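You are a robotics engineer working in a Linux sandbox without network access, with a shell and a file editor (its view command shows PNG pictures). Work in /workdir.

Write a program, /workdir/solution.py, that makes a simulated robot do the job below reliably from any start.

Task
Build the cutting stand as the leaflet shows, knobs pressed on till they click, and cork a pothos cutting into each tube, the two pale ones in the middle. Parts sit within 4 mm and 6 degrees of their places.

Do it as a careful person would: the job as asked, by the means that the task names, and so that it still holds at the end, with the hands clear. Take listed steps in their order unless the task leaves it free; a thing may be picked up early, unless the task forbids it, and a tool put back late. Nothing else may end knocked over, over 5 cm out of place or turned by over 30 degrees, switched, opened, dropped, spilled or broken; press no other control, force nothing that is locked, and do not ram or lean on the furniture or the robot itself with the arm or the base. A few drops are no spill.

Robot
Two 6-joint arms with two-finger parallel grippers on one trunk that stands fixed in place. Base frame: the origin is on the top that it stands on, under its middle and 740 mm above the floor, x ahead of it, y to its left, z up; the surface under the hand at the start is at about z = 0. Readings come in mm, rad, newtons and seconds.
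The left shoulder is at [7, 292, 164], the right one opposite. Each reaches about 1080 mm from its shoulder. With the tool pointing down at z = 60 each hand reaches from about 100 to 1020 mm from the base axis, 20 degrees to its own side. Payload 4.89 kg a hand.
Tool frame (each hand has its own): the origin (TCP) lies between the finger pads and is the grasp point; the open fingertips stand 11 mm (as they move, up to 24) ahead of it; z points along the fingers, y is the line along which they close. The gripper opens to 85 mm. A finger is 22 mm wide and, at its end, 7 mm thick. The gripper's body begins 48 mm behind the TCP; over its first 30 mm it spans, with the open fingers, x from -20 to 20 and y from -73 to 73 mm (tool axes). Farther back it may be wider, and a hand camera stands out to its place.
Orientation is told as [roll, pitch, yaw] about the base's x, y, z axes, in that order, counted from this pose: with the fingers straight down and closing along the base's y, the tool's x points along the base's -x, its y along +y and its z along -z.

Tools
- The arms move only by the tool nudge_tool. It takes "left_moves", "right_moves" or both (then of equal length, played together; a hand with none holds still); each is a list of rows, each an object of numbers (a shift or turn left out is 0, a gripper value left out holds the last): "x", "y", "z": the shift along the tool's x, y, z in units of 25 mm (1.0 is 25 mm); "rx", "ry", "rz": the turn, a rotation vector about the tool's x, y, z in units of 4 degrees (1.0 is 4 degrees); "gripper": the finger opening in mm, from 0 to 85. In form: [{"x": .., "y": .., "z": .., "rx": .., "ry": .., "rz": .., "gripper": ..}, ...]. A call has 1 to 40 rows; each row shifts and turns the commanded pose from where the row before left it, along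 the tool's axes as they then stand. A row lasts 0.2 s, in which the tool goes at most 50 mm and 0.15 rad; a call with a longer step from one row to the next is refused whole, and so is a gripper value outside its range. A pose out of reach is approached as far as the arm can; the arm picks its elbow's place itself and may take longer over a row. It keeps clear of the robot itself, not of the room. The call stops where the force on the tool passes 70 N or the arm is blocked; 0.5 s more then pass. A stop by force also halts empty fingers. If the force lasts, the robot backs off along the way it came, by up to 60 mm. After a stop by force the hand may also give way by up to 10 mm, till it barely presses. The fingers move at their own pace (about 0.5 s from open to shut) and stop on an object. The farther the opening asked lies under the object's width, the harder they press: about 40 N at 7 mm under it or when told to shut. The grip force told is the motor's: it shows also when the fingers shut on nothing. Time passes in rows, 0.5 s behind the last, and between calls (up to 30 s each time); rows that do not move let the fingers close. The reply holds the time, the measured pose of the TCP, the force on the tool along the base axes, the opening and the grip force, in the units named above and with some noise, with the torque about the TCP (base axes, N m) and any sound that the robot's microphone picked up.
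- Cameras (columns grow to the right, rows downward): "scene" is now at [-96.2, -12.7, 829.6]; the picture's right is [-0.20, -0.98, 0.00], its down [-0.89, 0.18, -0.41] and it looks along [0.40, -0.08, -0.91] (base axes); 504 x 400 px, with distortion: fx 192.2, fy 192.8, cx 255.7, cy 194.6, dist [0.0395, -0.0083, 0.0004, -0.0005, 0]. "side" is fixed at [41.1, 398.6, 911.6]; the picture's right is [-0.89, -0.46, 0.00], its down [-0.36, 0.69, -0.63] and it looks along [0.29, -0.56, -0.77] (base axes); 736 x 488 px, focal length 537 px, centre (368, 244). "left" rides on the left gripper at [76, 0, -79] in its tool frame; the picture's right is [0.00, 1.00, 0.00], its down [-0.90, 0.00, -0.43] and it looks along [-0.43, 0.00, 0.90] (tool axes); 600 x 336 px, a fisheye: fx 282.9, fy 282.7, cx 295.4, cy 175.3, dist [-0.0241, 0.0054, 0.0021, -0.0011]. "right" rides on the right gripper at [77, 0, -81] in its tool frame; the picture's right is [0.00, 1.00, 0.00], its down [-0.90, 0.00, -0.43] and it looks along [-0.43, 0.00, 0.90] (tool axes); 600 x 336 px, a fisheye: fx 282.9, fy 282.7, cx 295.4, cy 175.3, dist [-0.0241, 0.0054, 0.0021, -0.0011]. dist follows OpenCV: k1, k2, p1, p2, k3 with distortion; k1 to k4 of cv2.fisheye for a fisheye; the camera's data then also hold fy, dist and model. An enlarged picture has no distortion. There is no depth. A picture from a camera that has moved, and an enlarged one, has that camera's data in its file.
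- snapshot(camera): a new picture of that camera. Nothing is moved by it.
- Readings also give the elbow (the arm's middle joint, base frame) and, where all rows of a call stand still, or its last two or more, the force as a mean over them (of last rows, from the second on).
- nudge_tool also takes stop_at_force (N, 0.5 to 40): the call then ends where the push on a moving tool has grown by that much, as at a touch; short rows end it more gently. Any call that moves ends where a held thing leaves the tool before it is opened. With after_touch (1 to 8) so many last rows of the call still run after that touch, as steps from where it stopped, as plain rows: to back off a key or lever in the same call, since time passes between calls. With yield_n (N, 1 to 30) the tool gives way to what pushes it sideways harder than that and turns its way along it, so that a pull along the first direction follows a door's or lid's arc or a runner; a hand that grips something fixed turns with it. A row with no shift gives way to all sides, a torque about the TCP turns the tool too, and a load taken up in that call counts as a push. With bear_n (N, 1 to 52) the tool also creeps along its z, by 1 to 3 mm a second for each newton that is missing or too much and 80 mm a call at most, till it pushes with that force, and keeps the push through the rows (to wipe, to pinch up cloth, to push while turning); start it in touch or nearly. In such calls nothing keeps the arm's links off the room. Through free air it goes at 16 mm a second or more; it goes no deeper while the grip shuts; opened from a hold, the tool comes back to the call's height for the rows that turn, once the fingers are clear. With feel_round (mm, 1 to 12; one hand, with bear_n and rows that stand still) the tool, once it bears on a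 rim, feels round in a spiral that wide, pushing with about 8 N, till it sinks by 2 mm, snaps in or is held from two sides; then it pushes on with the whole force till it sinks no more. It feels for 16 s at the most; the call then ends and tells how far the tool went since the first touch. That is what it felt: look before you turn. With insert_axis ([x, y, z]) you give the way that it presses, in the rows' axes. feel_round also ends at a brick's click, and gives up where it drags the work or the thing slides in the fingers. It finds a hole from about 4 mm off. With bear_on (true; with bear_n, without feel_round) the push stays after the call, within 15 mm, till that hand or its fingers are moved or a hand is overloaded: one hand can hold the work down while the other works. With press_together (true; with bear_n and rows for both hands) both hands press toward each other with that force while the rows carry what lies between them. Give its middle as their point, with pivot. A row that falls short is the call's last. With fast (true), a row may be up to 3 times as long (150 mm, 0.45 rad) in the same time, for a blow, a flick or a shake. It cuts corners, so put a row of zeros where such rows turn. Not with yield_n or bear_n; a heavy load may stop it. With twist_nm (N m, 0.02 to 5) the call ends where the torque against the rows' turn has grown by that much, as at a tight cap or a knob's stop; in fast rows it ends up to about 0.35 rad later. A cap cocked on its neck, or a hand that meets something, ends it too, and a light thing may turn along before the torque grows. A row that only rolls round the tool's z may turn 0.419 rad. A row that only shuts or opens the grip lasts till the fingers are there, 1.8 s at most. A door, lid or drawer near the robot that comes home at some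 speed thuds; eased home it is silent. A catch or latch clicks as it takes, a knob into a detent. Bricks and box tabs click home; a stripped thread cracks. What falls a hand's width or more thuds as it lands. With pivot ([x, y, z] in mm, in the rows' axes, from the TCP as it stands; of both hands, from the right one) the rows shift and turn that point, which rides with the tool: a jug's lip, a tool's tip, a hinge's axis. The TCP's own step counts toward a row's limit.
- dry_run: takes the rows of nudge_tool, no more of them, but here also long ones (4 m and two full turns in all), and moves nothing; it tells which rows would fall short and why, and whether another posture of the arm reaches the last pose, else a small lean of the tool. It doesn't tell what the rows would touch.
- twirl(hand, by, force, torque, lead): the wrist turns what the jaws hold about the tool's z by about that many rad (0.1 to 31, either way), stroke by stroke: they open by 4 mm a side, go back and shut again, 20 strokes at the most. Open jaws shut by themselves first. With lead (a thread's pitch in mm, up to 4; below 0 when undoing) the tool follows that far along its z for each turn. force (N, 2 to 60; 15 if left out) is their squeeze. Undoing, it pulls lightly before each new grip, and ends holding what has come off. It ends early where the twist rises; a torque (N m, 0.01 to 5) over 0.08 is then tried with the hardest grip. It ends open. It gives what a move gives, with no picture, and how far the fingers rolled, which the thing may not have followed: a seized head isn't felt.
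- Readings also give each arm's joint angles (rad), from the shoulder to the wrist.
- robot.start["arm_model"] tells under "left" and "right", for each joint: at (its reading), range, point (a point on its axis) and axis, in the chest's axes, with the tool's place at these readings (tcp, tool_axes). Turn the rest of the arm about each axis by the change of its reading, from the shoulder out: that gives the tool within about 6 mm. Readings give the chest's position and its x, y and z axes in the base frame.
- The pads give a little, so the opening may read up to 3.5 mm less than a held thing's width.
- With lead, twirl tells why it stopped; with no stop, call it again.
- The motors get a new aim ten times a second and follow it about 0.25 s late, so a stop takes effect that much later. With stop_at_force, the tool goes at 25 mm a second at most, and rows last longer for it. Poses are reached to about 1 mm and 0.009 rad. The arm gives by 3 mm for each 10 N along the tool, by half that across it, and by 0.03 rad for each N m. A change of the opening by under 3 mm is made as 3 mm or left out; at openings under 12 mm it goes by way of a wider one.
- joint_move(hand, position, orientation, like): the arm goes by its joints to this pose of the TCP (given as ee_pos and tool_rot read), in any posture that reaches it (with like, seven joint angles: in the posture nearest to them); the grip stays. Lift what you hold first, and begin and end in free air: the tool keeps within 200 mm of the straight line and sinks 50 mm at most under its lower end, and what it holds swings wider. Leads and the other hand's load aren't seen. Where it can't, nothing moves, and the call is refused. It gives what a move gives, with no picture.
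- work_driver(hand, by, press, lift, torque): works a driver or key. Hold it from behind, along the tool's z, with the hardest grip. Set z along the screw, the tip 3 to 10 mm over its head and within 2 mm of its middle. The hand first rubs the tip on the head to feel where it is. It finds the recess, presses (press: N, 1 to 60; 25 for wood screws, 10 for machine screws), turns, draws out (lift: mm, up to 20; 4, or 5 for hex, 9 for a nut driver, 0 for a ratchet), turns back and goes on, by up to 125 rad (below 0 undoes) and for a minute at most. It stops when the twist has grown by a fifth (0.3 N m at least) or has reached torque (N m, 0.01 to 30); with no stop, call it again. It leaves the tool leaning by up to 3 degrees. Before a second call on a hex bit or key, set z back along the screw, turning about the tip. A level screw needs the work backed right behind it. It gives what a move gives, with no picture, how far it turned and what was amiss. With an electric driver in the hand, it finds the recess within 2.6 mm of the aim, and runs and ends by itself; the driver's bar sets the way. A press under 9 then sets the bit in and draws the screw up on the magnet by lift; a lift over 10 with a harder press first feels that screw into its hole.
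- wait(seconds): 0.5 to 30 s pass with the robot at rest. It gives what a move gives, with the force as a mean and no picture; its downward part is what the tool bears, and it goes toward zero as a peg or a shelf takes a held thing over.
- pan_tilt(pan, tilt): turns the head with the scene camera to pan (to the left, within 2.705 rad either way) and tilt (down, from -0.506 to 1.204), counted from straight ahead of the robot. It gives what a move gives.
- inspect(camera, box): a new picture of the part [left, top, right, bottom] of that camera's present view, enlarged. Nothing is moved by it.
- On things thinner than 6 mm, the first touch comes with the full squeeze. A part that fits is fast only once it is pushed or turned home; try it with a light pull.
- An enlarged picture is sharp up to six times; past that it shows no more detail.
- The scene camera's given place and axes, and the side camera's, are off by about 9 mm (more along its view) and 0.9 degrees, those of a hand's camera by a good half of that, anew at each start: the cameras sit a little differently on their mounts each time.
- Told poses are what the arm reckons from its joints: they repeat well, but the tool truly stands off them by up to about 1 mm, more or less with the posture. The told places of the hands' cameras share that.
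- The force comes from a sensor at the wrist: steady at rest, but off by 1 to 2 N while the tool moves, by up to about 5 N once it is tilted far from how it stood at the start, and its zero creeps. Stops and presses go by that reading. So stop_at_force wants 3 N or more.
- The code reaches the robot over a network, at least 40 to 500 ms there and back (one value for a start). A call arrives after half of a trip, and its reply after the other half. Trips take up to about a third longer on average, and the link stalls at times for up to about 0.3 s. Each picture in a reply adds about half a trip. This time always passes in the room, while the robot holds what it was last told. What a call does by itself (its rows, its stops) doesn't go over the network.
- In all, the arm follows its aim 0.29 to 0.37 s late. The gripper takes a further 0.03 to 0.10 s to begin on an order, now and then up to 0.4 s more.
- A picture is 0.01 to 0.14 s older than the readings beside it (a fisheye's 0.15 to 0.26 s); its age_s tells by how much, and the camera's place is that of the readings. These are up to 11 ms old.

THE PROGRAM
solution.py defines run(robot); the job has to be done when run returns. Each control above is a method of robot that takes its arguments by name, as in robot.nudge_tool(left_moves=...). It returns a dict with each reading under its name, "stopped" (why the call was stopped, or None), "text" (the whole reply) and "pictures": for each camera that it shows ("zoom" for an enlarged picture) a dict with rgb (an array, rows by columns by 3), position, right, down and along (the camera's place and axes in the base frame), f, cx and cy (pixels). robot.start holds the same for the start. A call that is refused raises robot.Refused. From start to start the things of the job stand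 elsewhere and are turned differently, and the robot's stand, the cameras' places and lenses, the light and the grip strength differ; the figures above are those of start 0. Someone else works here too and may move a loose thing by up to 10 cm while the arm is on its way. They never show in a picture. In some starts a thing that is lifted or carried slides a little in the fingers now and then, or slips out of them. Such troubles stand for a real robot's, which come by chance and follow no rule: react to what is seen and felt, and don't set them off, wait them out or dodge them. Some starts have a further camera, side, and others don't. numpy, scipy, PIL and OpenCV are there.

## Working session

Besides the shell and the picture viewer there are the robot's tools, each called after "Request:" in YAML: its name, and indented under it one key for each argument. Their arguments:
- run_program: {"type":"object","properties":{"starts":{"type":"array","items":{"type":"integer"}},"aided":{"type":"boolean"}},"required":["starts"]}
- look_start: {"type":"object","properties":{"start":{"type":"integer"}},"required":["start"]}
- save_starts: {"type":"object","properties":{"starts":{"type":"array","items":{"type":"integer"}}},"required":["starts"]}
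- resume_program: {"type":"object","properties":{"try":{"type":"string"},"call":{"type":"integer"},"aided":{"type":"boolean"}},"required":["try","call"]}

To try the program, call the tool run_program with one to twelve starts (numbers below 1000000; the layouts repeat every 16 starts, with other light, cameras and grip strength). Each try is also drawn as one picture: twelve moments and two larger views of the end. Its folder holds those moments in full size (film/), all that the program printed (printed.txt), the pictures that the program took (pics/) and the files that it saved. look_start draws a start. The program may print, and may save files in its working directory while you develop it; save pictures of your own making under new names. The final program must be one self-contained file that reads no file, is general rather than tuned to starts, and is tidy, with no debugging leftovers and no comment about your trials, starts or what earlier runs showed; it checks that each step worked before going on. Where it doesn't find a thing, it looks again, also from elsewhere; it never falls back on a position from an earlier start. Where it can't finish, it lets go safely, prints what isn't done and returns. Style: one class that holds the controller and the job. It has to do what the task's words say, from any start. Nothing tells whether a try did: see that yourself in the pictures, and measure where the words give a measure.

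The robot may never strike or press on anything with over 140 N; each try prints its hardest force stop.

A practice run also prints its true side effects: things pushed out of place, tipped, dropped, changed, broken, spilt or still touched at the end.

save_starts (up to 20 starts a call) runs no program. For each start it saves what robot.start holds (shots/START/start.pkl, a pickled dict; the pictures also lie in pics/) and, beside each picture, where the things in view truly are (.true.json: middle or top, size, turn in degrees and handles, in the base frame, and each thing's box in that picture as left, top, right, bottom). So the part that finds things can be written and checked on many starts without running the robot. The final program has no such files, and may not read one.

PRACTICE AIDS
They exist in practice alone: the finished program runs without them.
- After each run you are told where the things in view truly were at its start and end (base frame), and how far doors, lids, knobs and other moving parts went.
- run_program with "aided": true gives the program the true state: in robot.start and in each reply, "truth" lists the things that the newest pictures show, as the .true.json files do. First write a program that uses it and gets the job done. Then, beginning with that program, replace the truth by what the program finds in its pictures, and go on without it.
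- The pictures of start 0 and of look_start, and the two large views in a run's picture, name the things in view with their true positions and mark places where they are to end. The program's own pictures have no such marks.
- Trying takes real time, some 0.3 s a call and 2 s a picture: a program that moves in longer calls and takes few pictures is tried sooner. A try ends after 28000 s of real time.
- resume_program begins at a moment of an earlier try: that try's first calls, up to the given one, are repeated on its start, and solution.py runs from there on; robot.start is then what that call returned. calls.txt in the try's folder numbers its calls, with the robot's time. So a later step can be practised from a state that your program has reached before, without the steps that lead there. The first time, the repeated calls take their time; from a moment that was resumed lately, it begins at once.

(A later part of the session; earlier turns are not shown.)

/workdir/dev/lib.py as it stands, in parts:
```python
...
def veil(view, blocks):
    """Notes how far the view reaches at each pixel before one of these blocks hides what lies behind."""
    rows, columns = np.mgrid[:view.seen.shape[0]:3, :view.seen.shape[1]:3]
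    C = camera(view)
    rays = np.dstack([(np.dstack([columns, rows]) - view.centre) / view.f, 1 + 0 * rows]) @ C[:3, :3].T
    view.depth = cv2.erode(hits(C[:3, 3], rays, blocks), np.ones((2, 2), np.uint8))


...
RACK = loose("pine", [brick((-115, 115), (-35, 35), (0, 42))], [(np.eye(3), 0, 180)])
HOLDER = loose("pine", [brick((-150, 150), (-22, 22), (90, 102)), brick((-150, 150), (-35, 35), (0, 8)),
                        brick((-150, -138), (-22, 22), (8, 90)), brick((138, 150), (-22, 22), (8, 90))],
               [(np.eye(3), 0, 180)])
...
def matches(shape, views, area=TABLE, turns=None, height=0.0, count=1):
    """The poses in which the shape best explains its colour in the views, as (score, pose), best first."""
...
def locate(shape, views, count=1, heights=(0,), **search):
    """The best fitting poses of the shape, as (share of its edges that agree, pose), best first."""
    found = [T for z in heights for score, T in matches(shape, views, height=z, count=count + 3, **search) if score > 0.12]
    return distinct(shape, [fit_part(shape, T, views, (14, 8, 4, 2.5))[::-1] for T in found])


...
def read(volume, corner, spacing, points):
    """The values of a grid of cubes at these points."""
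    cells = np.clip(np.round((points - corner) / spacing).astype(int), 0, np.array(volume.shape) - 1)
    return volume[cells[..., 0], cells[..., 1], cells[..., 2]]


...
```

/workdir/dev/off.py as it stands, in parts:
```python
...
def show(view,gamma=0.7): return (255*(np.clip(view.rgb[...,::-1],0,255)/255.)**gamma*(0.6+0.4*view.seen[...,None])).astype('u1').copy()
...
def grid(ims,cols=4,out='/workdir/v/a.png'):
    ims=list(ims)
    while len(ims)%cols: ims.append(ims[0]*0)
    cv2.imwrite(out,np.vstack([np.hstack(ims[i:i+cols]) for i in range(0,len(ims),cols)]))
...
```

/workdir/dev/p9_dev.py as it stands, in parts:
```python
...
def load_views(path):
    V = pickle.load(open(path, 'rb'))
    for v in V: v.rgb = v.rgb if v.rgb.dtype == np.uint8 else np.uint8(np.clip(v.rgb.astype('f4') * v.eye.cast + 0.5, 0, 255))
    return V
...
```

```bash
cd /workdir && cat dev/p2_vision.py; ls runs/*/views_survey.pkl | wc -l; cat dev/p9_dev.py
```

```text
# ---------------------------------------------------------------- pictures

ZOOM = [130, 0, 460, 330]

# Colours after white balance: the range of the hue in degrees, and that of the saturation.
TINTS = {"walnut": (52, 115, 0.11, 0.8), "beech": (41, 57, 0.33, 0.78), "pine": (31, 52, 0.2, 0.66),
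         "cork": (33, 56, 0.25, 0.75), "brass": (8, 31, 0.45, 2), "green": (-50, 3, 0.2, 3),
         "skirting": (28, 64, 0.42, 3)}


def told_camera(picture):
    axes = np.column_stack([picture["right"], picture["down"], picture["along"]])
    return pose(picture["position"], Rotation.from_matrix(axes).as_matrix())


def colour_cast(rgb):
    """The colour of the grey top, which fills most of a picture from above."""
    logs = np.log(cv2.blur(rgb.astype(np.float32), (5, 5))[::4, ::4].reshape(-1, 3) + 1)
    logs = logs[logs[:, 1] > np.median(logs[:, 1]) - 0.5]
    logs -= logs[:, [1]]
    middle = np.median(logs, 0)
    for width in (0.1, 0.05, 0.04):
        off = np.linalg.norm(logs - middle, axis=1)
        middle = logs[off <= max(width, off.min())].mean(0)
    return np.exp(middle)


def make_view(picture, eye, hidden=()):
    """A picture with its camera; hidden lists sets of balls (x, y, z, radius) whose outlines are masked out."""
    if eye.cast is None:
        eye.cast = colour_cast(picture["rgb"])
    rgb = np.uint8(cv2.GaussianBlur(np.float32(picture["rgb"]), (0, 0), 0.8) + 0.5)
    view = SimpleNamespace(rgb=rgb, told=told_camera(picture), eye=eye, f=picture["f"], maps={},
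                           centre=np.array([picture["cx"], picture["cy"]]) - 0.5, seen=np.ones(rgb.shape[:2], np.uint8))
    veil(view, [])
    for balls in hidden:
        uv, depth = project(view, balls[:, :3])
        for middle, z, radius in zip(uv, depth, balls[:, 3]):
            if z > 1.5 * radius and np.abs(middle).max() < 5000:
                cv2.circle(view.seen, tuple(middle.astype(int)), int(radius * view.f / z) + 1, 0, -1)
    return view


def camera(view):
    return view.told @ view.eye.fix


def project(view, points):
    C = camera(view)
    local = (np.asarray(points, float) - C[:3, 3]) @ C[:3, :3]
    depth = local[..., 2]
    return local[..., :2] * (view.f / np.maximum(depth, 1))[..., None] + view.centre, depth


def sample(image, uv):
    """The image's values at these pixels; zero outside."""
    flat = uv.reshape(-1, 2).astype(np.float32)
    count = len(flat)
    flat = np.pad(np.clip(flat, -9, 9999), ((0, 1024 - count % 1024), (0, 0))).reshape(-1, 1024, 2)
    values = cv2.remap(image, flat, None, cv2.INTER_LINEAR)
    return values.reshape(-1, *image.shape[2:])[:count].reshape(uv.shape[:-1] + image.shape[2:])


def balanced(view, uv=None):
    """The view's colours after white balance: all of them, or those at these pixels."""
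    return (view.rgb if uv is None else sample(view.rgb, uv)) / np.float32(view.eye.cast)


def veil(view, blocks):
    """Notes how far the view reaches at each pixel before one of these blocks hides what lies behind."""
    rows, columns = np.mgrid[:view.seen.shape[0]:3, :view.seen.shape[1]:3]
    C = camera(view)
    rays = np.dstack([(np.dstack([columns, rows]) - view.centre) / view.f, 1 + 0 * rows]) @ C[:3, :3].T
    view.depth = cv2.erode(hits(C[:3, 3], rays, blocks), np.ones((2, 2), np.uint8))


def sighted(view, points, colour="green"):
    """The pixels of these points, and which of them the view shows; leaves hide what has another colour."""
    uv, depth = project(view, points)
    seen = (sample(view.seen, uv) > 0) & (depth > 20) & (depth < sample(view.depth, uv / 3) + 4)
    return uv, seen if colour in ("green", "stem", "cork") else seen & (tint(view, "stem", uv) < 0.6)


def ramp(value, low, high):
    return np.clip((value - low) / (high - low), 0, 1)


def glass_maps(view):
    """Glass makes what lies behind it a little greener: a map of where that shows, and one that steps up at its edges."""
    r, g, b = np.moveaxis(cv2.GaussianBlur(balanced(view), (0, 0), 1.2), 2, 0)
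    green, yellow = (g - r) / (g + 10), (g - b) / (g + 10)
    green -= np.median(np.append(green[(np.hypot(green, yellow) < 0.04) & (view.seen > 0)], 0))
    on_grey = ramp(green, 0.015, 0.035) * ramp(-green, -0.14, -0.1) * ramp(-np.abs(yellow - 0.02), -0.1, -0.06)
    on_wood = ramp(-green, 0.04, 0.06) * ramp(green, -0.17, -0.12)
    maps = {"glass": on_grey + 0.4 * on_wood, "glaze": 0.6 * np.arcsinh(np.minimum(green, 0.07) / 0.04)}
    return {name: np.int16(np.round(255 * value)) for name, value in maps.items()}


def colour_maps(view):
    """For each colour, how well each pixel has it, from 0 to 255."""
    r, g, b = np.moveaxis(cv2.GaussianBlur(balanced(view), (0, 0), 0.6), 2, 0)
    light = (r + g + b) / 3
    hue, saturation = np.degrees(np.arctan2(r - g, g - b)), np.hypot(r - g, g - b) / (light + 3)
    maps = {name: (ramp(hue, low - 3, low + 3) * ramp(-hue, -high - 3, -high + 3)
                   * ramp(saturation / least, 0.7, 1.3) * ramp(-saturation / most, -1.1, -0.9))
            for name, (low, high, least, most) in TINTS.items()}
    grey = np.median(np.append(light[(saturation < 0.08) & (view.seen > 0)], 100))
    maps["paper"] = ramp(light / grey, 0.95, 1.5) * ramp(-saturation, -0.2, -0.1)
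    maps["brass"] = np.maximum(maps["brass"], ramp(balanced(view)[..., :2].min(2), 215, 240))
    maps["stem"], maps["dark"] = cv2.dilate(maps["green"], np.ones((3, 3), np.uint8)), hue < -16
    return {name: np.uint8(255 * value + 0.5) for name, value in maps.items()}


def tint(view, name, uv):
    """How well the view has this colour at these pixels, from 0 to 1."""
    if name not in view.maps:
        view.maps.update(glass_maps(view) if name in ("glass", "glaze") else colour_maps(view))
    return sample(view.maps[name], uv) / np.float32(255)


def tint_at(views, name, points):
    """The mean of a colour's map at these points over the views that see them, and the number of those views."""
    total = count = 0
    for view in views:
        uv, seen = sighted(view, points, name)
        total, count = total + seen * tint(view, name, uv), count + seen.astype(np.float32)
    return total / np.maximum(count, 1), count


# ---------------------------------------------------------------- shapes and their edges

def brick(x, y, z):
    """The corners of a box, from its ranges along the three axes."""
    return np.array(list(itertools.product(x, y, z)), float)


def lathe(*profile, sides=32):
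    """The corners of a convex turned body about z, from (z, radius) pairs."""
    a = np.arange(sides) * 2 * np.pi / sides
    return np.vstack([np.column_stack([r * np.cos(a), r * np.sin(a), z + 0 * a]) for z, r in profile])


def oblong(x, y, length, width, z, hole=False):
    """Points round a level rectangle, each with the direction that leads off the material."""
    marks = []
    for s in (-1, 1):
        marks += [(x + k, y + s * width / 2, z, 0, s, 0)
                  for k in np.linspace(2 - length / 2, length / 2 - 2, int(length / 4) + 4)]
        marks += [(x + s * length / 2, y + k, z, s, 0, 0)
                  for k in np.linspace(2 - width / 2, width / 2 - 2, int(width / 4) + 4)]
    return np.array(marks, float) * (1, 1, 1, *[-1 if hole else 1] * 3)


def bore(x, y, diameter, z):
    """Points round a level round hole, each with the direction that leads off the material."""
    a = np.arange(24) * np.pi / 12
    out = np.column_stack([np.cos(a), np.sin(a), 0 * a])
    return np.hstack([(x, y, z) + out * diameter / 2, -out])


def outline(shape, T, view, spacing=4.0):
    """Points of the shape's outline as this view sees it, and the picture's direction out of the shape at each."""
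    hulls, found = [], []
    for solid in shape.solids:
        corners = carry(T, solid)
        uv, depth = project(view, corners)
        if depth.min() < 20:
            return np.zeros((0, 3)), np.zeros((0, 2))
        order = cv2.convexHull(uv.astype(np.float32), returnPoints=False)[:, 0]
        sides = np.roll(uv[order], -1, 0) - uv[order]
        hulls.append((corners[order], uv[order], np.linalg.norm(sides, axis=1), unit(sides[:, ::-1] * (1, -1))))
    for k, (corners, uv, lengths, normals) in enumerate(hulls):
        ends = np.r_[0, np.cumsum(lengths)]
        marks = np.arange(spacing / 2, ends[-1], spacing)
        side = np.searchsorted(ends, marks) - 1
        share = ((marks - ends[side]) / lengths[side])[:, None]
        points = corners[side] + share * (np.roll(corners, -1, 0) - corners)[side]
        at, keep = project(view, points)[0] + 2 * normals[side], np.ones(len(marks), bool)
        for _, uv2, _, normals2 in hulls[:k] + hulls[k + 1:]:
            keep &= np.einsum("ijk,jk->ij", at[:, None] - uv2, normals2).max(1) > 0.5
        found.append((points[keep], normals[side][keep]))
    return np.vstack([p for p, _ in found]), np.vstack([n for _, n in found])


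def face_edges(shape, T, view):
    """Points of the edges of the shape's top face, and the picture's direction off the face at each."""
    points = carry(T, shape.edges[:, :3])
    along = np.cross(shape.edges[:, 3:], Z) @ T[:3, :3].T
    uv = project(view, points)[0]
    normals = unit(project(view, points + along)[0] - uv)[:, ::-1] * (1, -1)
    out = project(view, points + shape.edges[:, 3:] @ T[:3, :3].T)[0] - uv
    return points, normals * np.sign(np.sum(normals * out, 1))[:, None]


def edge_marks(shape, T, view, reach):
    """Searches the picture across each of the shape's edges, this many mm either way.

    Gives the points, their directions in the picture, where the edge was found and how distinct it is.
    """
    points, normals = face_edges(shape, T, view) if hasattr(shape, "edges") else outline(shape, T, view)
    uv, depth = project(view, points)
    span = int(np.clip(reach * view.f / max(np.median(depth), 20), 2, 40)) if len(points) else 2
    steps = np.arange(-span - 4, span + 5)
    lines = uv[:, None] + steps[:, None] * normals[:, None]
    keep = sample(view.seen, lines[:, ::2]).all(1) & sighted(view, points, shape.tint)[1]
    points, normals, uv, lines = points[keep], normals[keep], uv[keep], lines[keep]
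    colours, own = balanced(view, lines), tint(view, shape.tint, lines)
    if hasattr(shape, "edges"):
        change = colours[:, 5:-3] - colours[:, 3:-5]
        grey = change.mean(2, keepdims=True)
        slope = np.sqrt(grey[..., 0] ** 2 + 6 * np.sum((change - grey) ** 2, 2))
        light = colours.mean(2) + 12
        inner = ramp(light[:, :-8] / np.median(light[:, :3], axis=1, keepdims=True), 0.55, 0.85)
        merit = ramp(slope / light[:, :-8], 0.03, 0.3) * inner * (own[:, :-8] + own[:, 1:-7]) / 2
    else:
        chroma = colours - colours.mean(2, keepdims=True)
        chroma /= colours.mean(2, keepdims=True) + 12
        slope = np.linalg.norm(chroma[:, 5:-3] - chroma[:, 3:-5], axis=2)
        step = (own[:, :-8] + own[:, 1:-7] + own[:, 2:-6] - own[:, 6:-2] - own[:, 7:-1] - own[:, 8:]) / 3
        merit = np.clip(step, 0, 1)
    merit = merit * (0.75 + 0.25 * slope / (slope.max(1, keepdims=True, initial=0) + 1e-6))
    best = np.argmax(merit * np.exp(-0.3 * (steps[4:-4] / span) ** 2), axis=1)
    rows = np.arange(len(best))
    near = np.clip(best[:, None] + np.arange(-2, 3), 0, 2 * span)
    weights = slope[rows[:, None], near] ** 3 + 1e-12
    offset = np.sum(weights * near, 1) / weights.sum(1) - span
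    return SimpleNamespace(view=view, local=carry(np.linalg.inv(T), points), normals=normals,
                           found=uv + offset[:, None] * normals, weight=ramp(merit[rows, best], 0.15, 0.6))


def stem_marks(T, view, reach):
    """Searches the picture across a cutting's stem for its green middle line; gives what edge_marks gives."""
    local = np.outer(np.linspace(-19, -82, 22), Z)
    (uv, seen), depth = sighted(view, carry(T, local)), project(view, carry(T, local[10]))[1]
    normal, scale = unit(uv[-1] - uv[0])[::-1] * (1, -1), view.f / max(depth, 20)
    span, side = int(np.clip((reach + 2) * scale, 3, 60)), int(np.clip(5 * scale, 4, 30))
    steps = np.arange(-span - side, span + side + 1)
    lines = uv[:, None] + steps[:, None] * normal
    keep = seen & sample(view.seen, lines[:, side:-side:2]).all(1) & (np.linalg.norm(uv[-1] - uv[0]) > 15 * scale)
    green = ndimage.gaussian_filter1d(tint(view, "green", lines[keep]), max(scale, 0.7), axis=1)
    ridge = green[:, side:-side] - np.maximum(green[:, :-2 * side], green[:, 2 * side:])
    best = np.argmax(ridge * np.exp(-0.3 * (steps[side:-side] / span) ** 2), axis=1)
    rows, near = np.arange(len(best))[:, None], best[:, None] + np.arange(2 * side + 1)
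    weights = green[rows, near] ** 2 + 1e-9
    offset = np.sum(weights * steps[near], 1) / weights.sum(1)
    return SimpleNamespace(view=view, local=local[keep], normals=np.tile(normal, (len(best), 1)),
                           found=uv[keep] + offset[:, None] * normal, weight=ramp(ridge[rows[:, 0], best], 0.1, 0.4))


def glass_ridge(T, view, heights, reach):
    """How well a band of a tube's width stands out, at these heights along it and at each mm of shift across it.

    Gives that, and for each height the pixel, the picture's way across in pixels a mm, and whether it is in sight.
    """
    points = carry(T, np.outer(heights, Z))
    (uv, seen), depth = sighted(view, points, "glaze"), project(view, points)[1]
    across = np.outer(view.f / np.maximum(depth, 20), unit(uv[-1] - uv[0])[::-1] * (1, -1))
    lines = uv[:, None] + np.arange(-reach - 17, reach + 18)[:, None] * across[:, None]
    glaze = ndimage.uniform_filter1d(tint(view, "glaze", lines), 5, axis=1)
    left, inner_left, inner_right, right = (glaze[:, k:k + 2 * reach + 1] for k in (2, 8, 26, 32))
    steps = np.clip([inner_left - left, inner_right - right], -0.7, 0.7)
    seen &= sample(view.seen, lines[:, reach:-reach or None:3]).all(1)
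    return (steps.min(0) * 0.7 + steps.max(0) * 0.3, uv, across,
            seen & (abs(T[:3, 2] @ unit(points.mean(0) - view.told[:3, 3])) < 0.93))


def tube_marks(T, view, reach):
    """Searches the picture across a tube for its middle line; gives what edge_marks gives."""
    heights = np.arange(10, 140, 3)
    ridge, uv, across, seen = glass_ridge(T, view, heights, reach)
    ridge = ndimage.uniform_filter1d(ridge * seen[:, None], 3, axis=0)
    weights = np.exp(20 * (ridge - ridge.max(1, keepdims=True)))
    found = uv + across * (weights @ np.arange(-reach, reach + 1) / weights.sum(1))[:, None]
    return SimpleNamespace(view=view, local=np.outer(heights, Z)[seen], normals=unit(across[seen]), found=found[seen],
                           weight=ramp(ridge.max(1), 0.15, 0.45)[seen])


def mark_errors(marks, T):
    """Each mark's error in pixels, and its change with a twist of the shape and with one of the camera."""
    C, points = camera(marks.view), carry(T, marks.local)
    local = (points - C[:3, 3]) @ C[:3, :3]
    error = np.sum((marks.found - project(marks.view, points)[0]) * marks.normals, 1)
    slant = np.sum(marks.normals * local[:, :2], 1) / local[:, 2]
    change = np.column_stack([marks.normals, -slant]) * (marks.view.f / local[:, [2]])
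    world = change @ C[:3, :3].T
    return (error, np.hstack([world, np.cross(points - T[:3, 3], world)]), -np.hstack([change, np.cross(local, change)]))


def twisted(T, twist):
    return pose(T[:3, 3] + twist[:3], Rotation.from_rotvec(twist[3:]).as_matrix() @ T[:3, :3])


def trust(error, weight):
    """Weights that leave out stray edges."""
    width = max(1.0, 1.8 * np.median(np.abs(error[weight > 0.3]))) if np.any(weight > 0.3) else 1.0
    return weight / (1 + (error / width) ** 2) ** 2


ON_TOP = np.eye(6)[:, [0, 1, 5]]
FREE = np.eye(6)
FIXED = FREE[:, :0]


def twist_between(A, B):
    return np.r_[B[:3, 3] - A[:3, 3], Rotation.from_matrix(B[:3, :3] @ A[:3, :3].T).as_rotvec()]


def fit(shape, T, views, freedom, reaches=(8, 4, 2), line=None, firmness=0.0, anchor=None):
    """Moves the pose, along the twists in the columns of freedom, till the shape's edges lie on the pictures'.

    line finds the marks of a middle line. A spring of this firmness draws the pose to the anchor, or to where it began.
    Gives the pose and the share of the edges in sight that agree with it; -1 if hardly any is in sight.
    """
    anchor = T if anchor is None else anchor
    spring, damping = (freedom.T * np.repeat(weights, 3) for weights in ((firmness, 50 ** 2 * firmness), (0.05, 30)))
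    for reach in reaches:
        marks = [edge_marks(shape, T, view, reach) for view in views if shape]
        marks += [line(T, view, reach) for view in views if line]
        weight = np.concatenate([m.weight for m in marks] + [np.zeros(0)])
        if np.sum(weight) < 6:
            return T, 0.0 if len(weight) > 12 else -1.0
        for _ in range(4):
            error, change, _ = map(np.concatenate, zip(*(mark_errors(m, T) for m in marks)))
            change = change @ freedom
            weighted = change.T * trust(error, weight)
            pull = weighted @ error - spring @ twist_between(anchor, T)
            T = twisted(T, freedom @ np.linalg.solve(weighted @ change + (spring + damping) @ freedom, pull))
    pixel = np.concatenate([project(m.view, carry(T, m.local))[1] / m.view.f for m in marks])
    return T, float(np.mean((weight > 0.3) & (np.abs(error) < 1.2 + 0.5 / pixel)))


def calibrate(eye, views, things, reaches=(10, 6, 4, 2.5, 2)):
    """Finds how the camera truly sits on its mount, from flat (shape, pose) things seen in several of its views.

    Gives the things' poses.
    """
    poses, size = [T for _, T in things], 6 + 3 * len(things)
    belief = np.diag([1 / 4 ** 2] * 2 + [1 / 9 ** 2] + [1 / 0.008 ** 2] * 3 + [1e-3] * (size - 6)) * 10
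    for reach in reaches:
        marks = [(k, edge_marks(shape, poses[k], view, reach)) for k, (shape, _) in enumerate(things) for view in views]
        weight = np.concatenate([m.weight for _, m in marks])
        for _ in range(4):
            errors, changes = [], []
            for k, m in marks:
                error, of_thing, of_camera = mark_errors(m, poses[k])
                change = np.zeros((len(error), size))
                change[:, :6], change[:, 6 + 3 * k:9 + 3 * k] = of_camera, of_thing @ ON_TOP
                errors.append(error)
                changes.append(change)
            error, change = np.concatenate(errors), np.vstack(changes)
            weighted = change.T * trust(error, weight)
            now = np.r_[eye.fix[:3, 3], Rotation.from_matrix(eye.fix[:3, :3]).as_rotvec(), np.zeros(size - 6)]
            step = np.linalg.solve(weighted @ change + belief, weighted @ error - belief @ now)
            eye.fix = eye.fix @ twisted(np.eye(4), step[:6])
            poses = [twisted(T, ON_TOP @ step[6 + 3 * k:9 + 3 * k]) for k, T in enumerate(poses)]
    return poses
58


# ---------------------------------------------------------------- DEV ONLY
import pickle, sys, time, os, json, traceback
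LOG = None
def log(*a):
    LOG.write(' '.join(map(str, a)) + '\n'); LOG.flush()
def fmt(T):
    if T is None: return 'None'
    return '(%.1f %.1f %.1f|z %.2f %.2f %.2f|yaw %.1f)' % (*T[:3, 3], *T[:3, 2], yaw_of(T))
class Rec:
    chaos = None
    def __init__(s, robot, n0):
        s.r, s.n, s.start, s.Refused, s.out = robot, n0, robot.start, robot.Refused, open('replies.pkl', 'wb')
    def __getattr__(s, name):
        def call(**k):
            if name == 'nudge_tool' and s.chaos: s.chaos(k)
            rep = getattr(s.r, name)(**k); s.n += 1
            pickle.dump((s.n, name, k, rep), s.out); s.out.flush()
            if name == 'nudge_tool':
                h = 'left' if 'left_moves' in k else 'right'
                o = {a: b for a, b in k.items() if 'moves' not in a}
                if o or rep['stopped'] or 'sound' in rep['text'] or 'click' in rep['text'] or 'gripper' in k[h + '_moves'][0] and len(k[h + '_moves']) == 1:
                    extra = [l for l in rep['text'].split('\n') if not l.startswith(('left_', 'right_', 'time_s', 'chest', 'head pan')) and 'joints allow' not in l]
                    log(f'   #{s.n}', h[0], len(k[h + '_moves']), o, rep[h + '_ee_pos'], 'F', rep[h + '_wrist_force'], 'w', rep[h + '_grip_width'], rep[h + '_finger_force'], ' / '.join(extra).replace("the force on the tool changed by as much as was asked; the commanded pose now lies on the row's line, as far along as the tool got", 'FORCE')[:330])
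            return rep
        return call
def save_views(views, tag):
    pickle.dump([SimpleNamespace(**{**v.__dict__, 'maps': {}}) for v in views], open(f'views_{tag}.pkl', 'wb'))
def load_views(path):
    V = pickle.load(open(path, 'rb'))
    for v in V: v.rgb = v.rgb if v.rgb.dtype == np.uint8 else np.uint8(np.clip(v.rgb.astype('f4') * v.eye.cast + 0.5, 0, 255))
    return V
def listing(job):
    for t in job.things:
        if t.sort != 'tube': log('  *', t.name, t.shade or '', fmt(t.T), t.on.name if t.on else '')
def checkpoint(job, tag):
    pickle.dump((job.robot.n, {k: (next(v) if k == 'numbers' else v) for k, v in job.__dict__.items() if k != 'robot' and not callable(v)}), open(f'ck_{tag}.pkl', 'wb'))
    log('CHECKPOINT', tag, 'call', job.robot.n, 't', job.state['time_s'])
def restore(path, robot):
    n, d = pickle.load(open(path, 'rb'))
    job = CuttingStand.__new__(CuttingStand); job.__dict__.update(d); job.robot = robot(n)
    job.__dict__.setdefault('bumps', {h: [] for h in HANDS}); job.__dict__.setdefault('lost', []); job.__dict__.setdefault('holder_shift', np.zeros(3))
    job.last_seen = {k: v if isinstance(v := job.last_seen.get(k, []), list) else [v] for k in KINDS}
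    job.blocks.setdefault('guard', guard_blocks(job.arms.values()))
    job.numbers = itertools.count(job.numbers)
    for t in job.things: t.kind = KINDS[t.sort]
    return job
def run(robot):
    global LOG
    LOG = open('log.txt', 'w'); t0 = time.time()
    env = dict(globals()); env['robot'] = robot
    try:
        exec(compile(open('/workdir/dev/script.py').read(), 'script', 'exec'), env)
    except Exception:
        log(traceback.format_exc()); print(traceback.format_exc()[-900:])
    import resource; log('real', round(time.time() - t0), 'cpu', round(time.process_time()), 'peakMB', resource.getrusage(resource.RUSAGE_SELF).ru_maxrss // 1024)
def chaos(job, todo):
    # todo: {sort: [fraction of the travel at which the fingers open for a moment, or None, ...]}
    def hook(k):
        h = 'left' if 'left_moves' in k else 'right'; rows = k[h + '_moves']
        held = [t for t in job.things if t.T is None]
        if len(k) == 1 and len(rows) > 7 and len(job.load[h]) and held and todo.get(held[0].sort):
            f = todo[held[0].sort].pop(0)
            if f is not None:
                i = int(f * (len(rows) - 5)); log('  CHAOS', held[0].name, i, len(rows))
                rows[i]['gripper'] = job.width(h) + 12; rows[i + 4]['gripper'] = job.opening[h]
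    job.robot.chaos = hook
def go_on(job, done):
    # runs work() from a checkpoint after so many steps
    job.take_stock = lambda: None
    if done >= 0: job.clear_parts = lambda: None
    left = [max(done, 0)]; install = job.install
    def skip(*step):
        left[0] -= 1
        return left[0] >= 0 or install(*step)
    job.install = skip
    job.work()
```

```bash
cd /workdir && cat > /tmp/a.py <<'EOF'
exec(open('/workdir/dev/off.py').read())
V=load_views('runs/057_start69/views_survey.pkl')
print(len(V))
for v in V: veil(v,[])
# survey views: left 5 first, (then looks), right 6
for i,v in enumerate(V): print(i,np.round(v.told[:3,3]),np.round(v.told[:3,2],2), v.eye.cast)
grid([cv2.resize(show(v),(400,400)) for v in V[:16]],4)
EOF
python /tmp/a.py
```

```text
23
0 [430. 100. 520.] [-0.  0. -1.] [0.97966295 1.         0.9218684 ]
1 [400. 320. 520.] [-0. -0. -1.] [0.97966295 1.         0.9218684 ]
2 [170. 220. 520.] [ 0.  0. -1.] [0.97966295 1.         0.9218684 ]
3 [300.  19. 400.] [-0. -0. -1.] [0.97966295 1.         0.9218684 ]
4 [301.  20. 380.] [-0.  0. -1.] [0.97966295 1.         0.9218684 ]
5 [359.  36. 264.] [ 0.  0. -1.] [0.97966295 1.         0.9218684 ]
6 [143.  37. 139.] [ 0.87 -0.   -0.5 ] [0.97966295 1.         0.9218684 ]
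7 [360. 254. 139.] [ 0.   -0.86 -0.5 ] [0.97966295 1.         0.9218684 ]
8 [505. 121. 199.] [-0.58 -0.34 -0.74] [0.97966295 1.         0.9218684 ]
9 [ 230. -331.  520.] [ 0.  0. -1.] [1.0003215 1.        0.8911629]
10 [ 460. -330.  520.] [ 0.  0. -1.] [1.0003215 1.        0.8911629]
11 [200. -91. 520.] [-0.  0. -1.] [1.0003215 1.        0.8911629]
12 [450. -70. 520.] [-0.  0. -1.] [1.0003215 1.        0.8911629]
13 [300. -20. 401.] [ 0.  0. -1.] [1.0003215 1.        0.8911629]
14 [300. -21. 380.] [-0.  0. -1.] [1.0003215 1.        0.8911629]
15 [359.  37. 264.] [-0. -0. -1.] [1.0003215 1.        0.8911629]
16 [143.  37. 140.] [ 0.87  0.   -0.5 ] [1.0003215 1.        0.8911629]
17 [360. 253. 139.] [-0.   -0.87 -0.5 ] [1.0003215 1.        0.8911629]
18 [527.  36. 200.] [-0.67  0.   -0.74] [1.0003215 1.        0.8911629]
19 [ 178. -174.  341.] [ 0.32 -0.19 -0.93] [1.0003215 1.        0.8911629]
20 [ 399. -303.  341.] [-0.32  0.19 -0.93] [1.0003215 1.        0.8911629]
21 [435.  16. 196.] [-0.43 -0.75 -0.5 ] [1.0003215 1.        0.8911629]
22 [ 288. -240.  365.] [ 0.  0. -1.] [1.0003215 1.        0.8911629]
```

View /workdir/v/a.png

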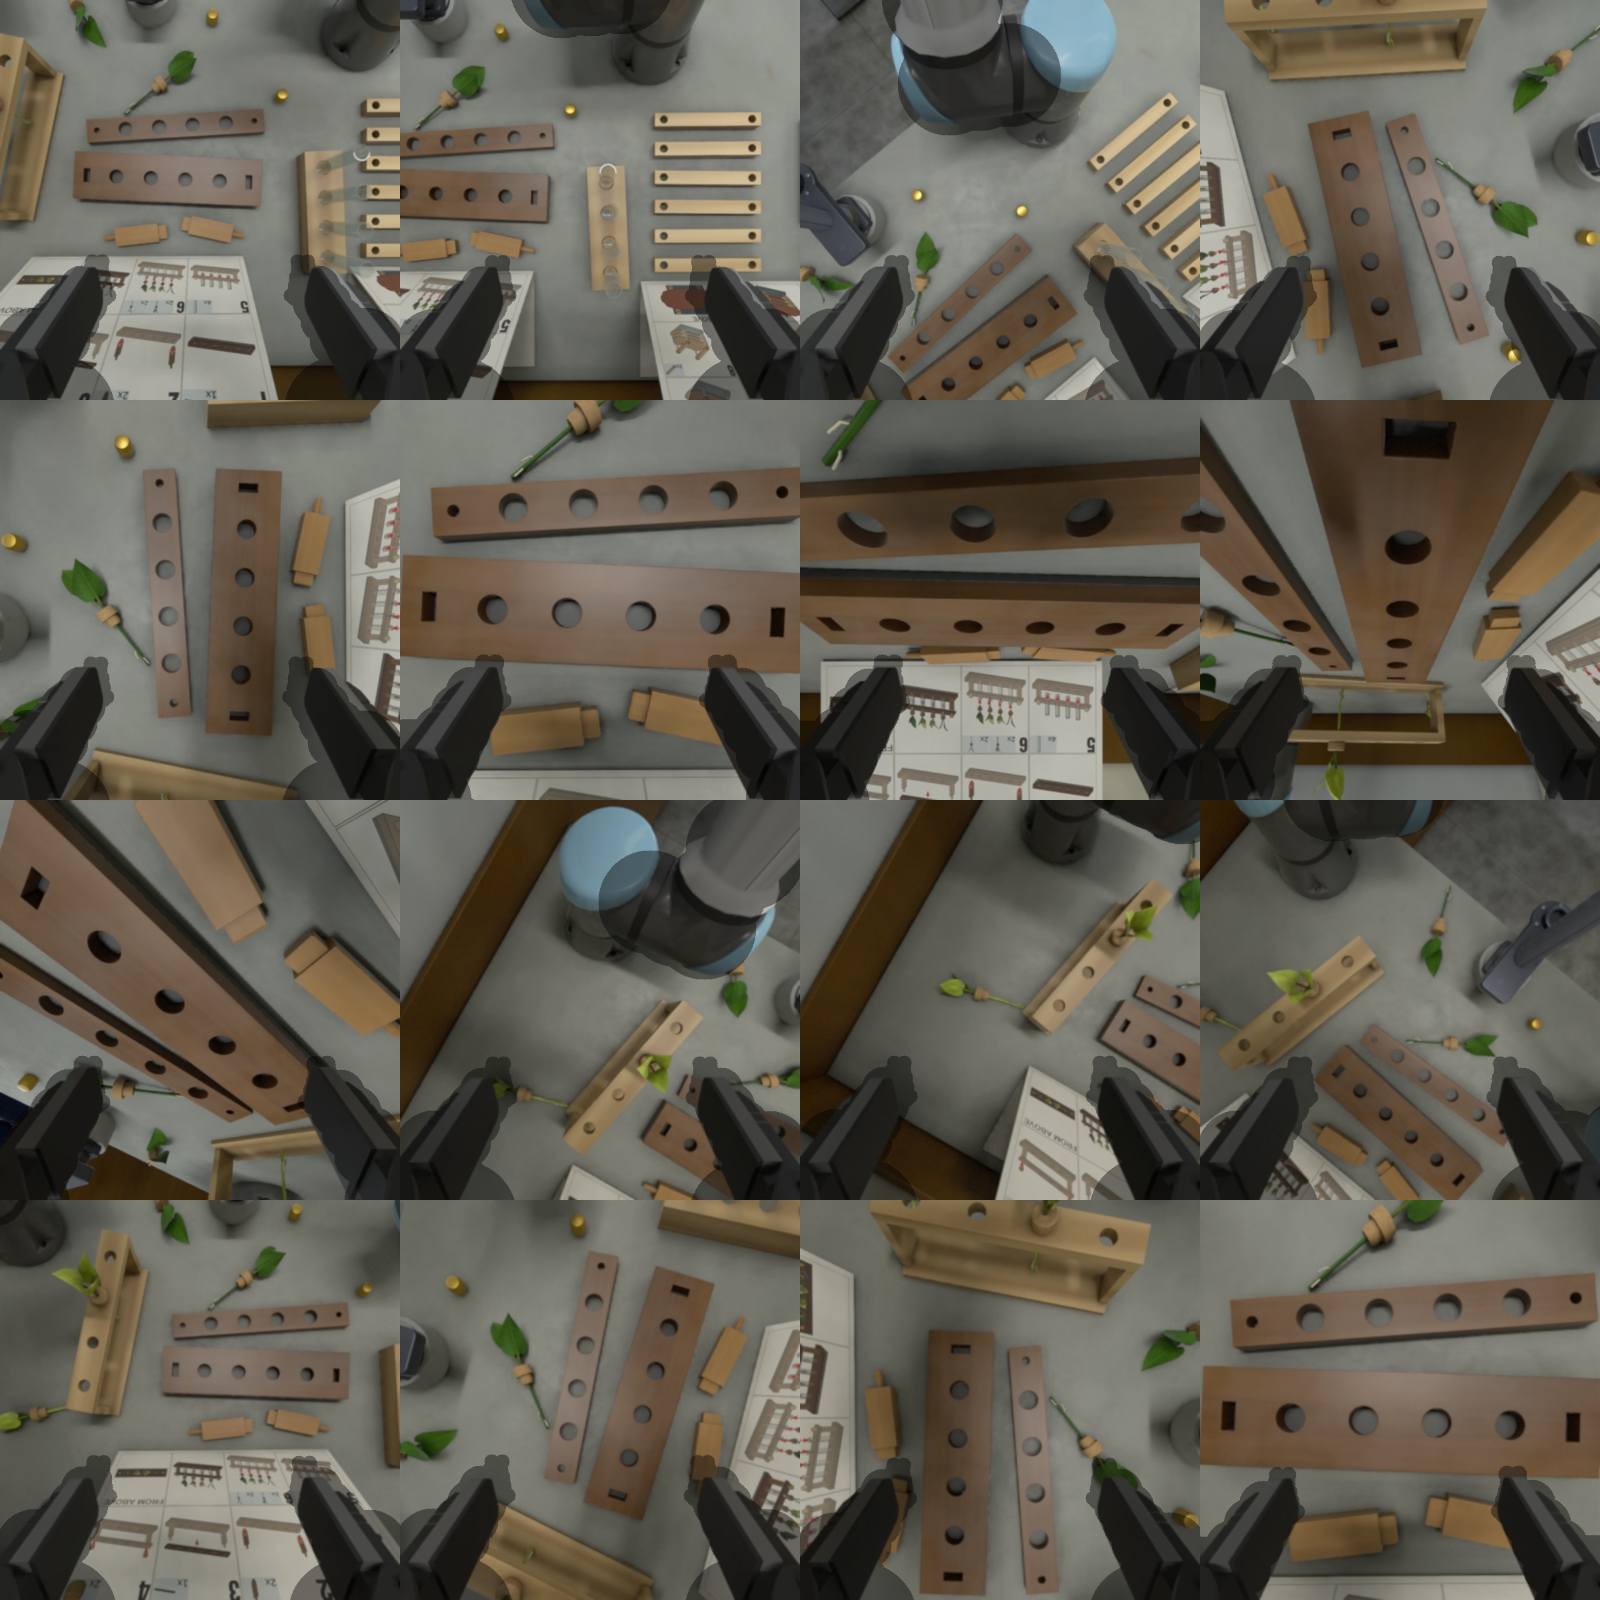

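```bash
cd /workdir && cat > /tmp/a.py <<'EOF'
exec(open('/workdir/dev/off.py').read())
import sys
files=sorted(glob.glob('runs/*/views_survey.pkl'))
part=int(sys.argv[1])
for f in files[::-1][part::2]:
    try: V=load_views(f)
    except Exception as e: print(f,e); continue
    try:
        V=[v for v in V if v.told[2,3]>372 and v.told[2,2]<-0.99]
        for v in V: v.maps={}; veil(v,[])
        s=f.split('/')[1]
        out=[]
        for name,shape in (('H',HOLDER),('R',RACK)):
            m=matches(shape,V,count=4)
            l=locate(shape,V)
            out.append(name+' m '+' '.join('%.2f(%d,%d)'%(sc,T[0,3],T[1,3]) for sc,T in m[:3])+' | fit '+' '.join('%.2f(%d,%d)'%(sc,T[0,3],T[1,3]) for sc,T in l[:3]))
        print(s,len(V),'\n   ','\n    '.join(out),flush=True)
    except Exception as e: print(f,'ERR',e)
EOF
(timeout 550 python /tmp/a.py 0 > /tmp/o0.txt &  timeout 550 python /tmp/a.py 1 > /tmp/o1.txt; wait); head -60 /tmp/o0.txt; wc -l /tmp/o?.txt
```

```text
057_start79 11 
    H m 0.45(358,-325) 0.26(463,422) 0.26(463,518) | fit 0.86(354,-319) 0.27(464,518) 0.23(462,421)
    R m 0.43(355,188) 0.32(238,416) 0.32(322,185) | fit 0.82(354,198) 0.58(321,197) 0.35(243,412)
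057_start77 11 
    H m 0.47(469,-352) 0.30(463,518) 0.30(463,419) | fit 0.92(460,-347) 0.29(463,517) 0.25(460,418)
    R m 0.46(520,-355) 0.43(376,227) 0.39(418,-340) | fit 0.86(374,222) 0.61(424,-343) 0.58(345,226)
057_start69 11 
    H m 0.40(289,-244) 0.33(463,452) 0.30(412,452) | fit 0.91(287,-238) 0.36(462,452) 0.28(408,450)
    R m 0.41(424,314) 0.34(328,-229) 0.32(256,-214) | fit 0.50(323,-245) 0.49(253,-231) 0.37(460,511)
049_start79 11 
    H m 0.46(358,-325) 0.28(463,422) 0.27(463,518) | fit 0.84(354,-319) 0.32(463,517) 0.24(460,421)
    R m 0.43(355,188) 0.33(238,416) 0.31(199,416) | fit 0.82(354,198) 0.38(296,413) 0.32(243,413)
049_start70 11 
    H m 0.40(382,-349) 0.25(460,422) 0.22(460,518) | fit 0.93(382,-354) 0.25(460,517) 0.17(458,421)
    R m 0.41(394,182) 0.38(427,-343) 0.38(343,-364) | fit 0.87(394,193) 0.46(427,-344) 0.44(368,-358)
049_start66 11 
    H m 0.44(355,-325) 0.24(463,425) 0.23(403,188) | fit 0.96(353,-321) 0.28(459,426) 0.26(402,424)
    R m 0.38(445,227) 0.32(316,-319) 0.31(196,413) | fit 0.88(445,225) 0.59(318,-321) 0.54(397,-321)
047_start48 11 
    H m 0.47(349,-328) 0.27(463,419) 0.24(463,476) | fit 0.93(346,-322) 0.37(460,477) 0.31(461,501)
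    R m 0.39(322,197) 0.32(235,416) 0.31(307,-322) | fit 0.83(321,210) 0.62(307,-324) 0.55(387,-320)
047_start42 11 
    H m 0.47(358,-325) 0.27(463,419) 0.27(466,365) | fit 0.97(355,-320) 0.24(460,418) 0.18(462,365)
    R m 0.44(319,188) 0.34(400,-319) 0.33(238,416) | fit 0.84(315,199) 0.63(320,-320) 0.59(398,-320)
046_start57 11 
    H m 0.44(316,-262) 0.36(418,512) 0.32(421,431) | fit 0.87(316,-257) 0.31(414,520) 0.20(427,430)
    R m 0.42(328,221) 0.37(355,-241) 0.34(283,-241) | fit 0.86(327,236) 0.57(283,-258) 0.56(354,-257)
046_start53 11 
    H m 0.39(289,-244) 0.28(463,452) 0.28(382,329) | fit 0.87(287,-237) 0.35(462,452) 0.30(438,336)
    R m 0.42(424,335) 0.31(238,512) 0.29(328,-232) | fit 0.86(423,335) 0.48(324,-245) 0.40(243,511)
044_start103 11 
    H m 0.41(310,-265) 0.39(286,-271) 0.30(463,512) | fit 0.95(305,-261) 0.18(460,511) 0.12(412,485)
    R m 0.40(391,266) 0.34(340,-235) 0.33(238,512) | fit 0.90(388,281) 0.51(294,-264) 0.50(342,-251)
042_start44 11 
    H m 0.46(358,-325) 0.40(388,-325) 0.28(463,419) | fit 0.94(354,-319) 0.67(387,-320) 0.22(459,418)
    R m 0.39(415,200) 0.33(238,416) 0.31(319,-319) | fit 0.88(414,213) 0.65(319,-320) 0.31(240,412)
042_start39 11 
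    H m 0.40(313,-265) 0.39(280,-274) 0.29(463,485) | fit 0.89(306,-261) 0.63(277,-269) 0.25(460,485)
    R m 0.39(391,266) 0.33(340,-235) 0.31(289,-250) | fit 0.92(387,282) 0.56(294,-264) 0.55(341,-251)
040_start35 11 
    H m 0.38(358,-232) 0.30(463,452) 0.28(286,-232) | fit 0.97(355,-220) 0.53(285,-220) 0.29(463,453)
    R m 0.46(382,320) 0.33(397,-208) 0.33(319,-208) | fit 0.91(383,318) 0.46(320,-220) 0.42(397,-220)
040_start32 11 
    H m 0.45(349,-328) 0.40(325,-328) 0.37(301,-331) | fit 0.92(346,-322) 0.63(299,-324) 0.21(459,415)
    R m 0.42(322,197) 0.33(235,416) 0.31(307,-322) | fit 0.84(321,210) 0.62(308,-324) 0.29(187,415)
038_start26 11 
    H m 0.48(355,-325) 0.27(463,419) 0.27(466,365) | fit 0.96(354,-319) 0.24(461,418) 0.18(462,365)
    R m 0.44(319,188) 0.34(238,416) 0.33(319,-319) | fit 0.84(314,199) 0.63(319,-320) 0.57(397,-320)
038_start22 11 
    H m 0.40(385,-349) 0.28(463,422) 0.26(466,380) | fit 0.98(383,-355) 0.25(460,421) 0.24(463,517)
    R m 0.39(397,182) 0.37(346,-364) 0.36(433,-343) | fit 0.86(395,193) 0.57(347,-363) 0.56(370,-358)
037_start25 11 
    H m 0.44(316,-262) 0.30(421,431) 0.29(421,407) | fit 0.90(315,-258) 0.33(413,523) 0.16(411,431)
    R m 0.37(328,221) 0.33(352,-241) 0.32(304,-241) | fit 0.85(327,235) 0.54(304,-259) 0.54(352,-258)
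037_start18 11 
    H m 0.46(358,-325) 0.25(463,518) 0.25(463,425) | fit 0.97(355,-321) 0.31(464,518) 0.27(461,424)
    R m 0.37(445,212) 0.33(400,-322) 0.32(319,-322) | fit 0.90(446,225) 0.63(320,-321) 0.58(398,-322)
034_start29 11 
    H m 0.45(448,-349) 0.45(472,-352) 0.26(466,419) | fit 0.93(459,-346) 0.24(462,418) 0.10(338,199)
    R m 0.45(520,-355) 0.40(373,209) 0.39(421,-340) | fit 0.86(374,223) 0.61(425,-342) 0.59(448,-345)
   87 /tmp/o0.txt
   87 /tmp/o1.txt
    4 /tmp/o2.txt
  178 total
```

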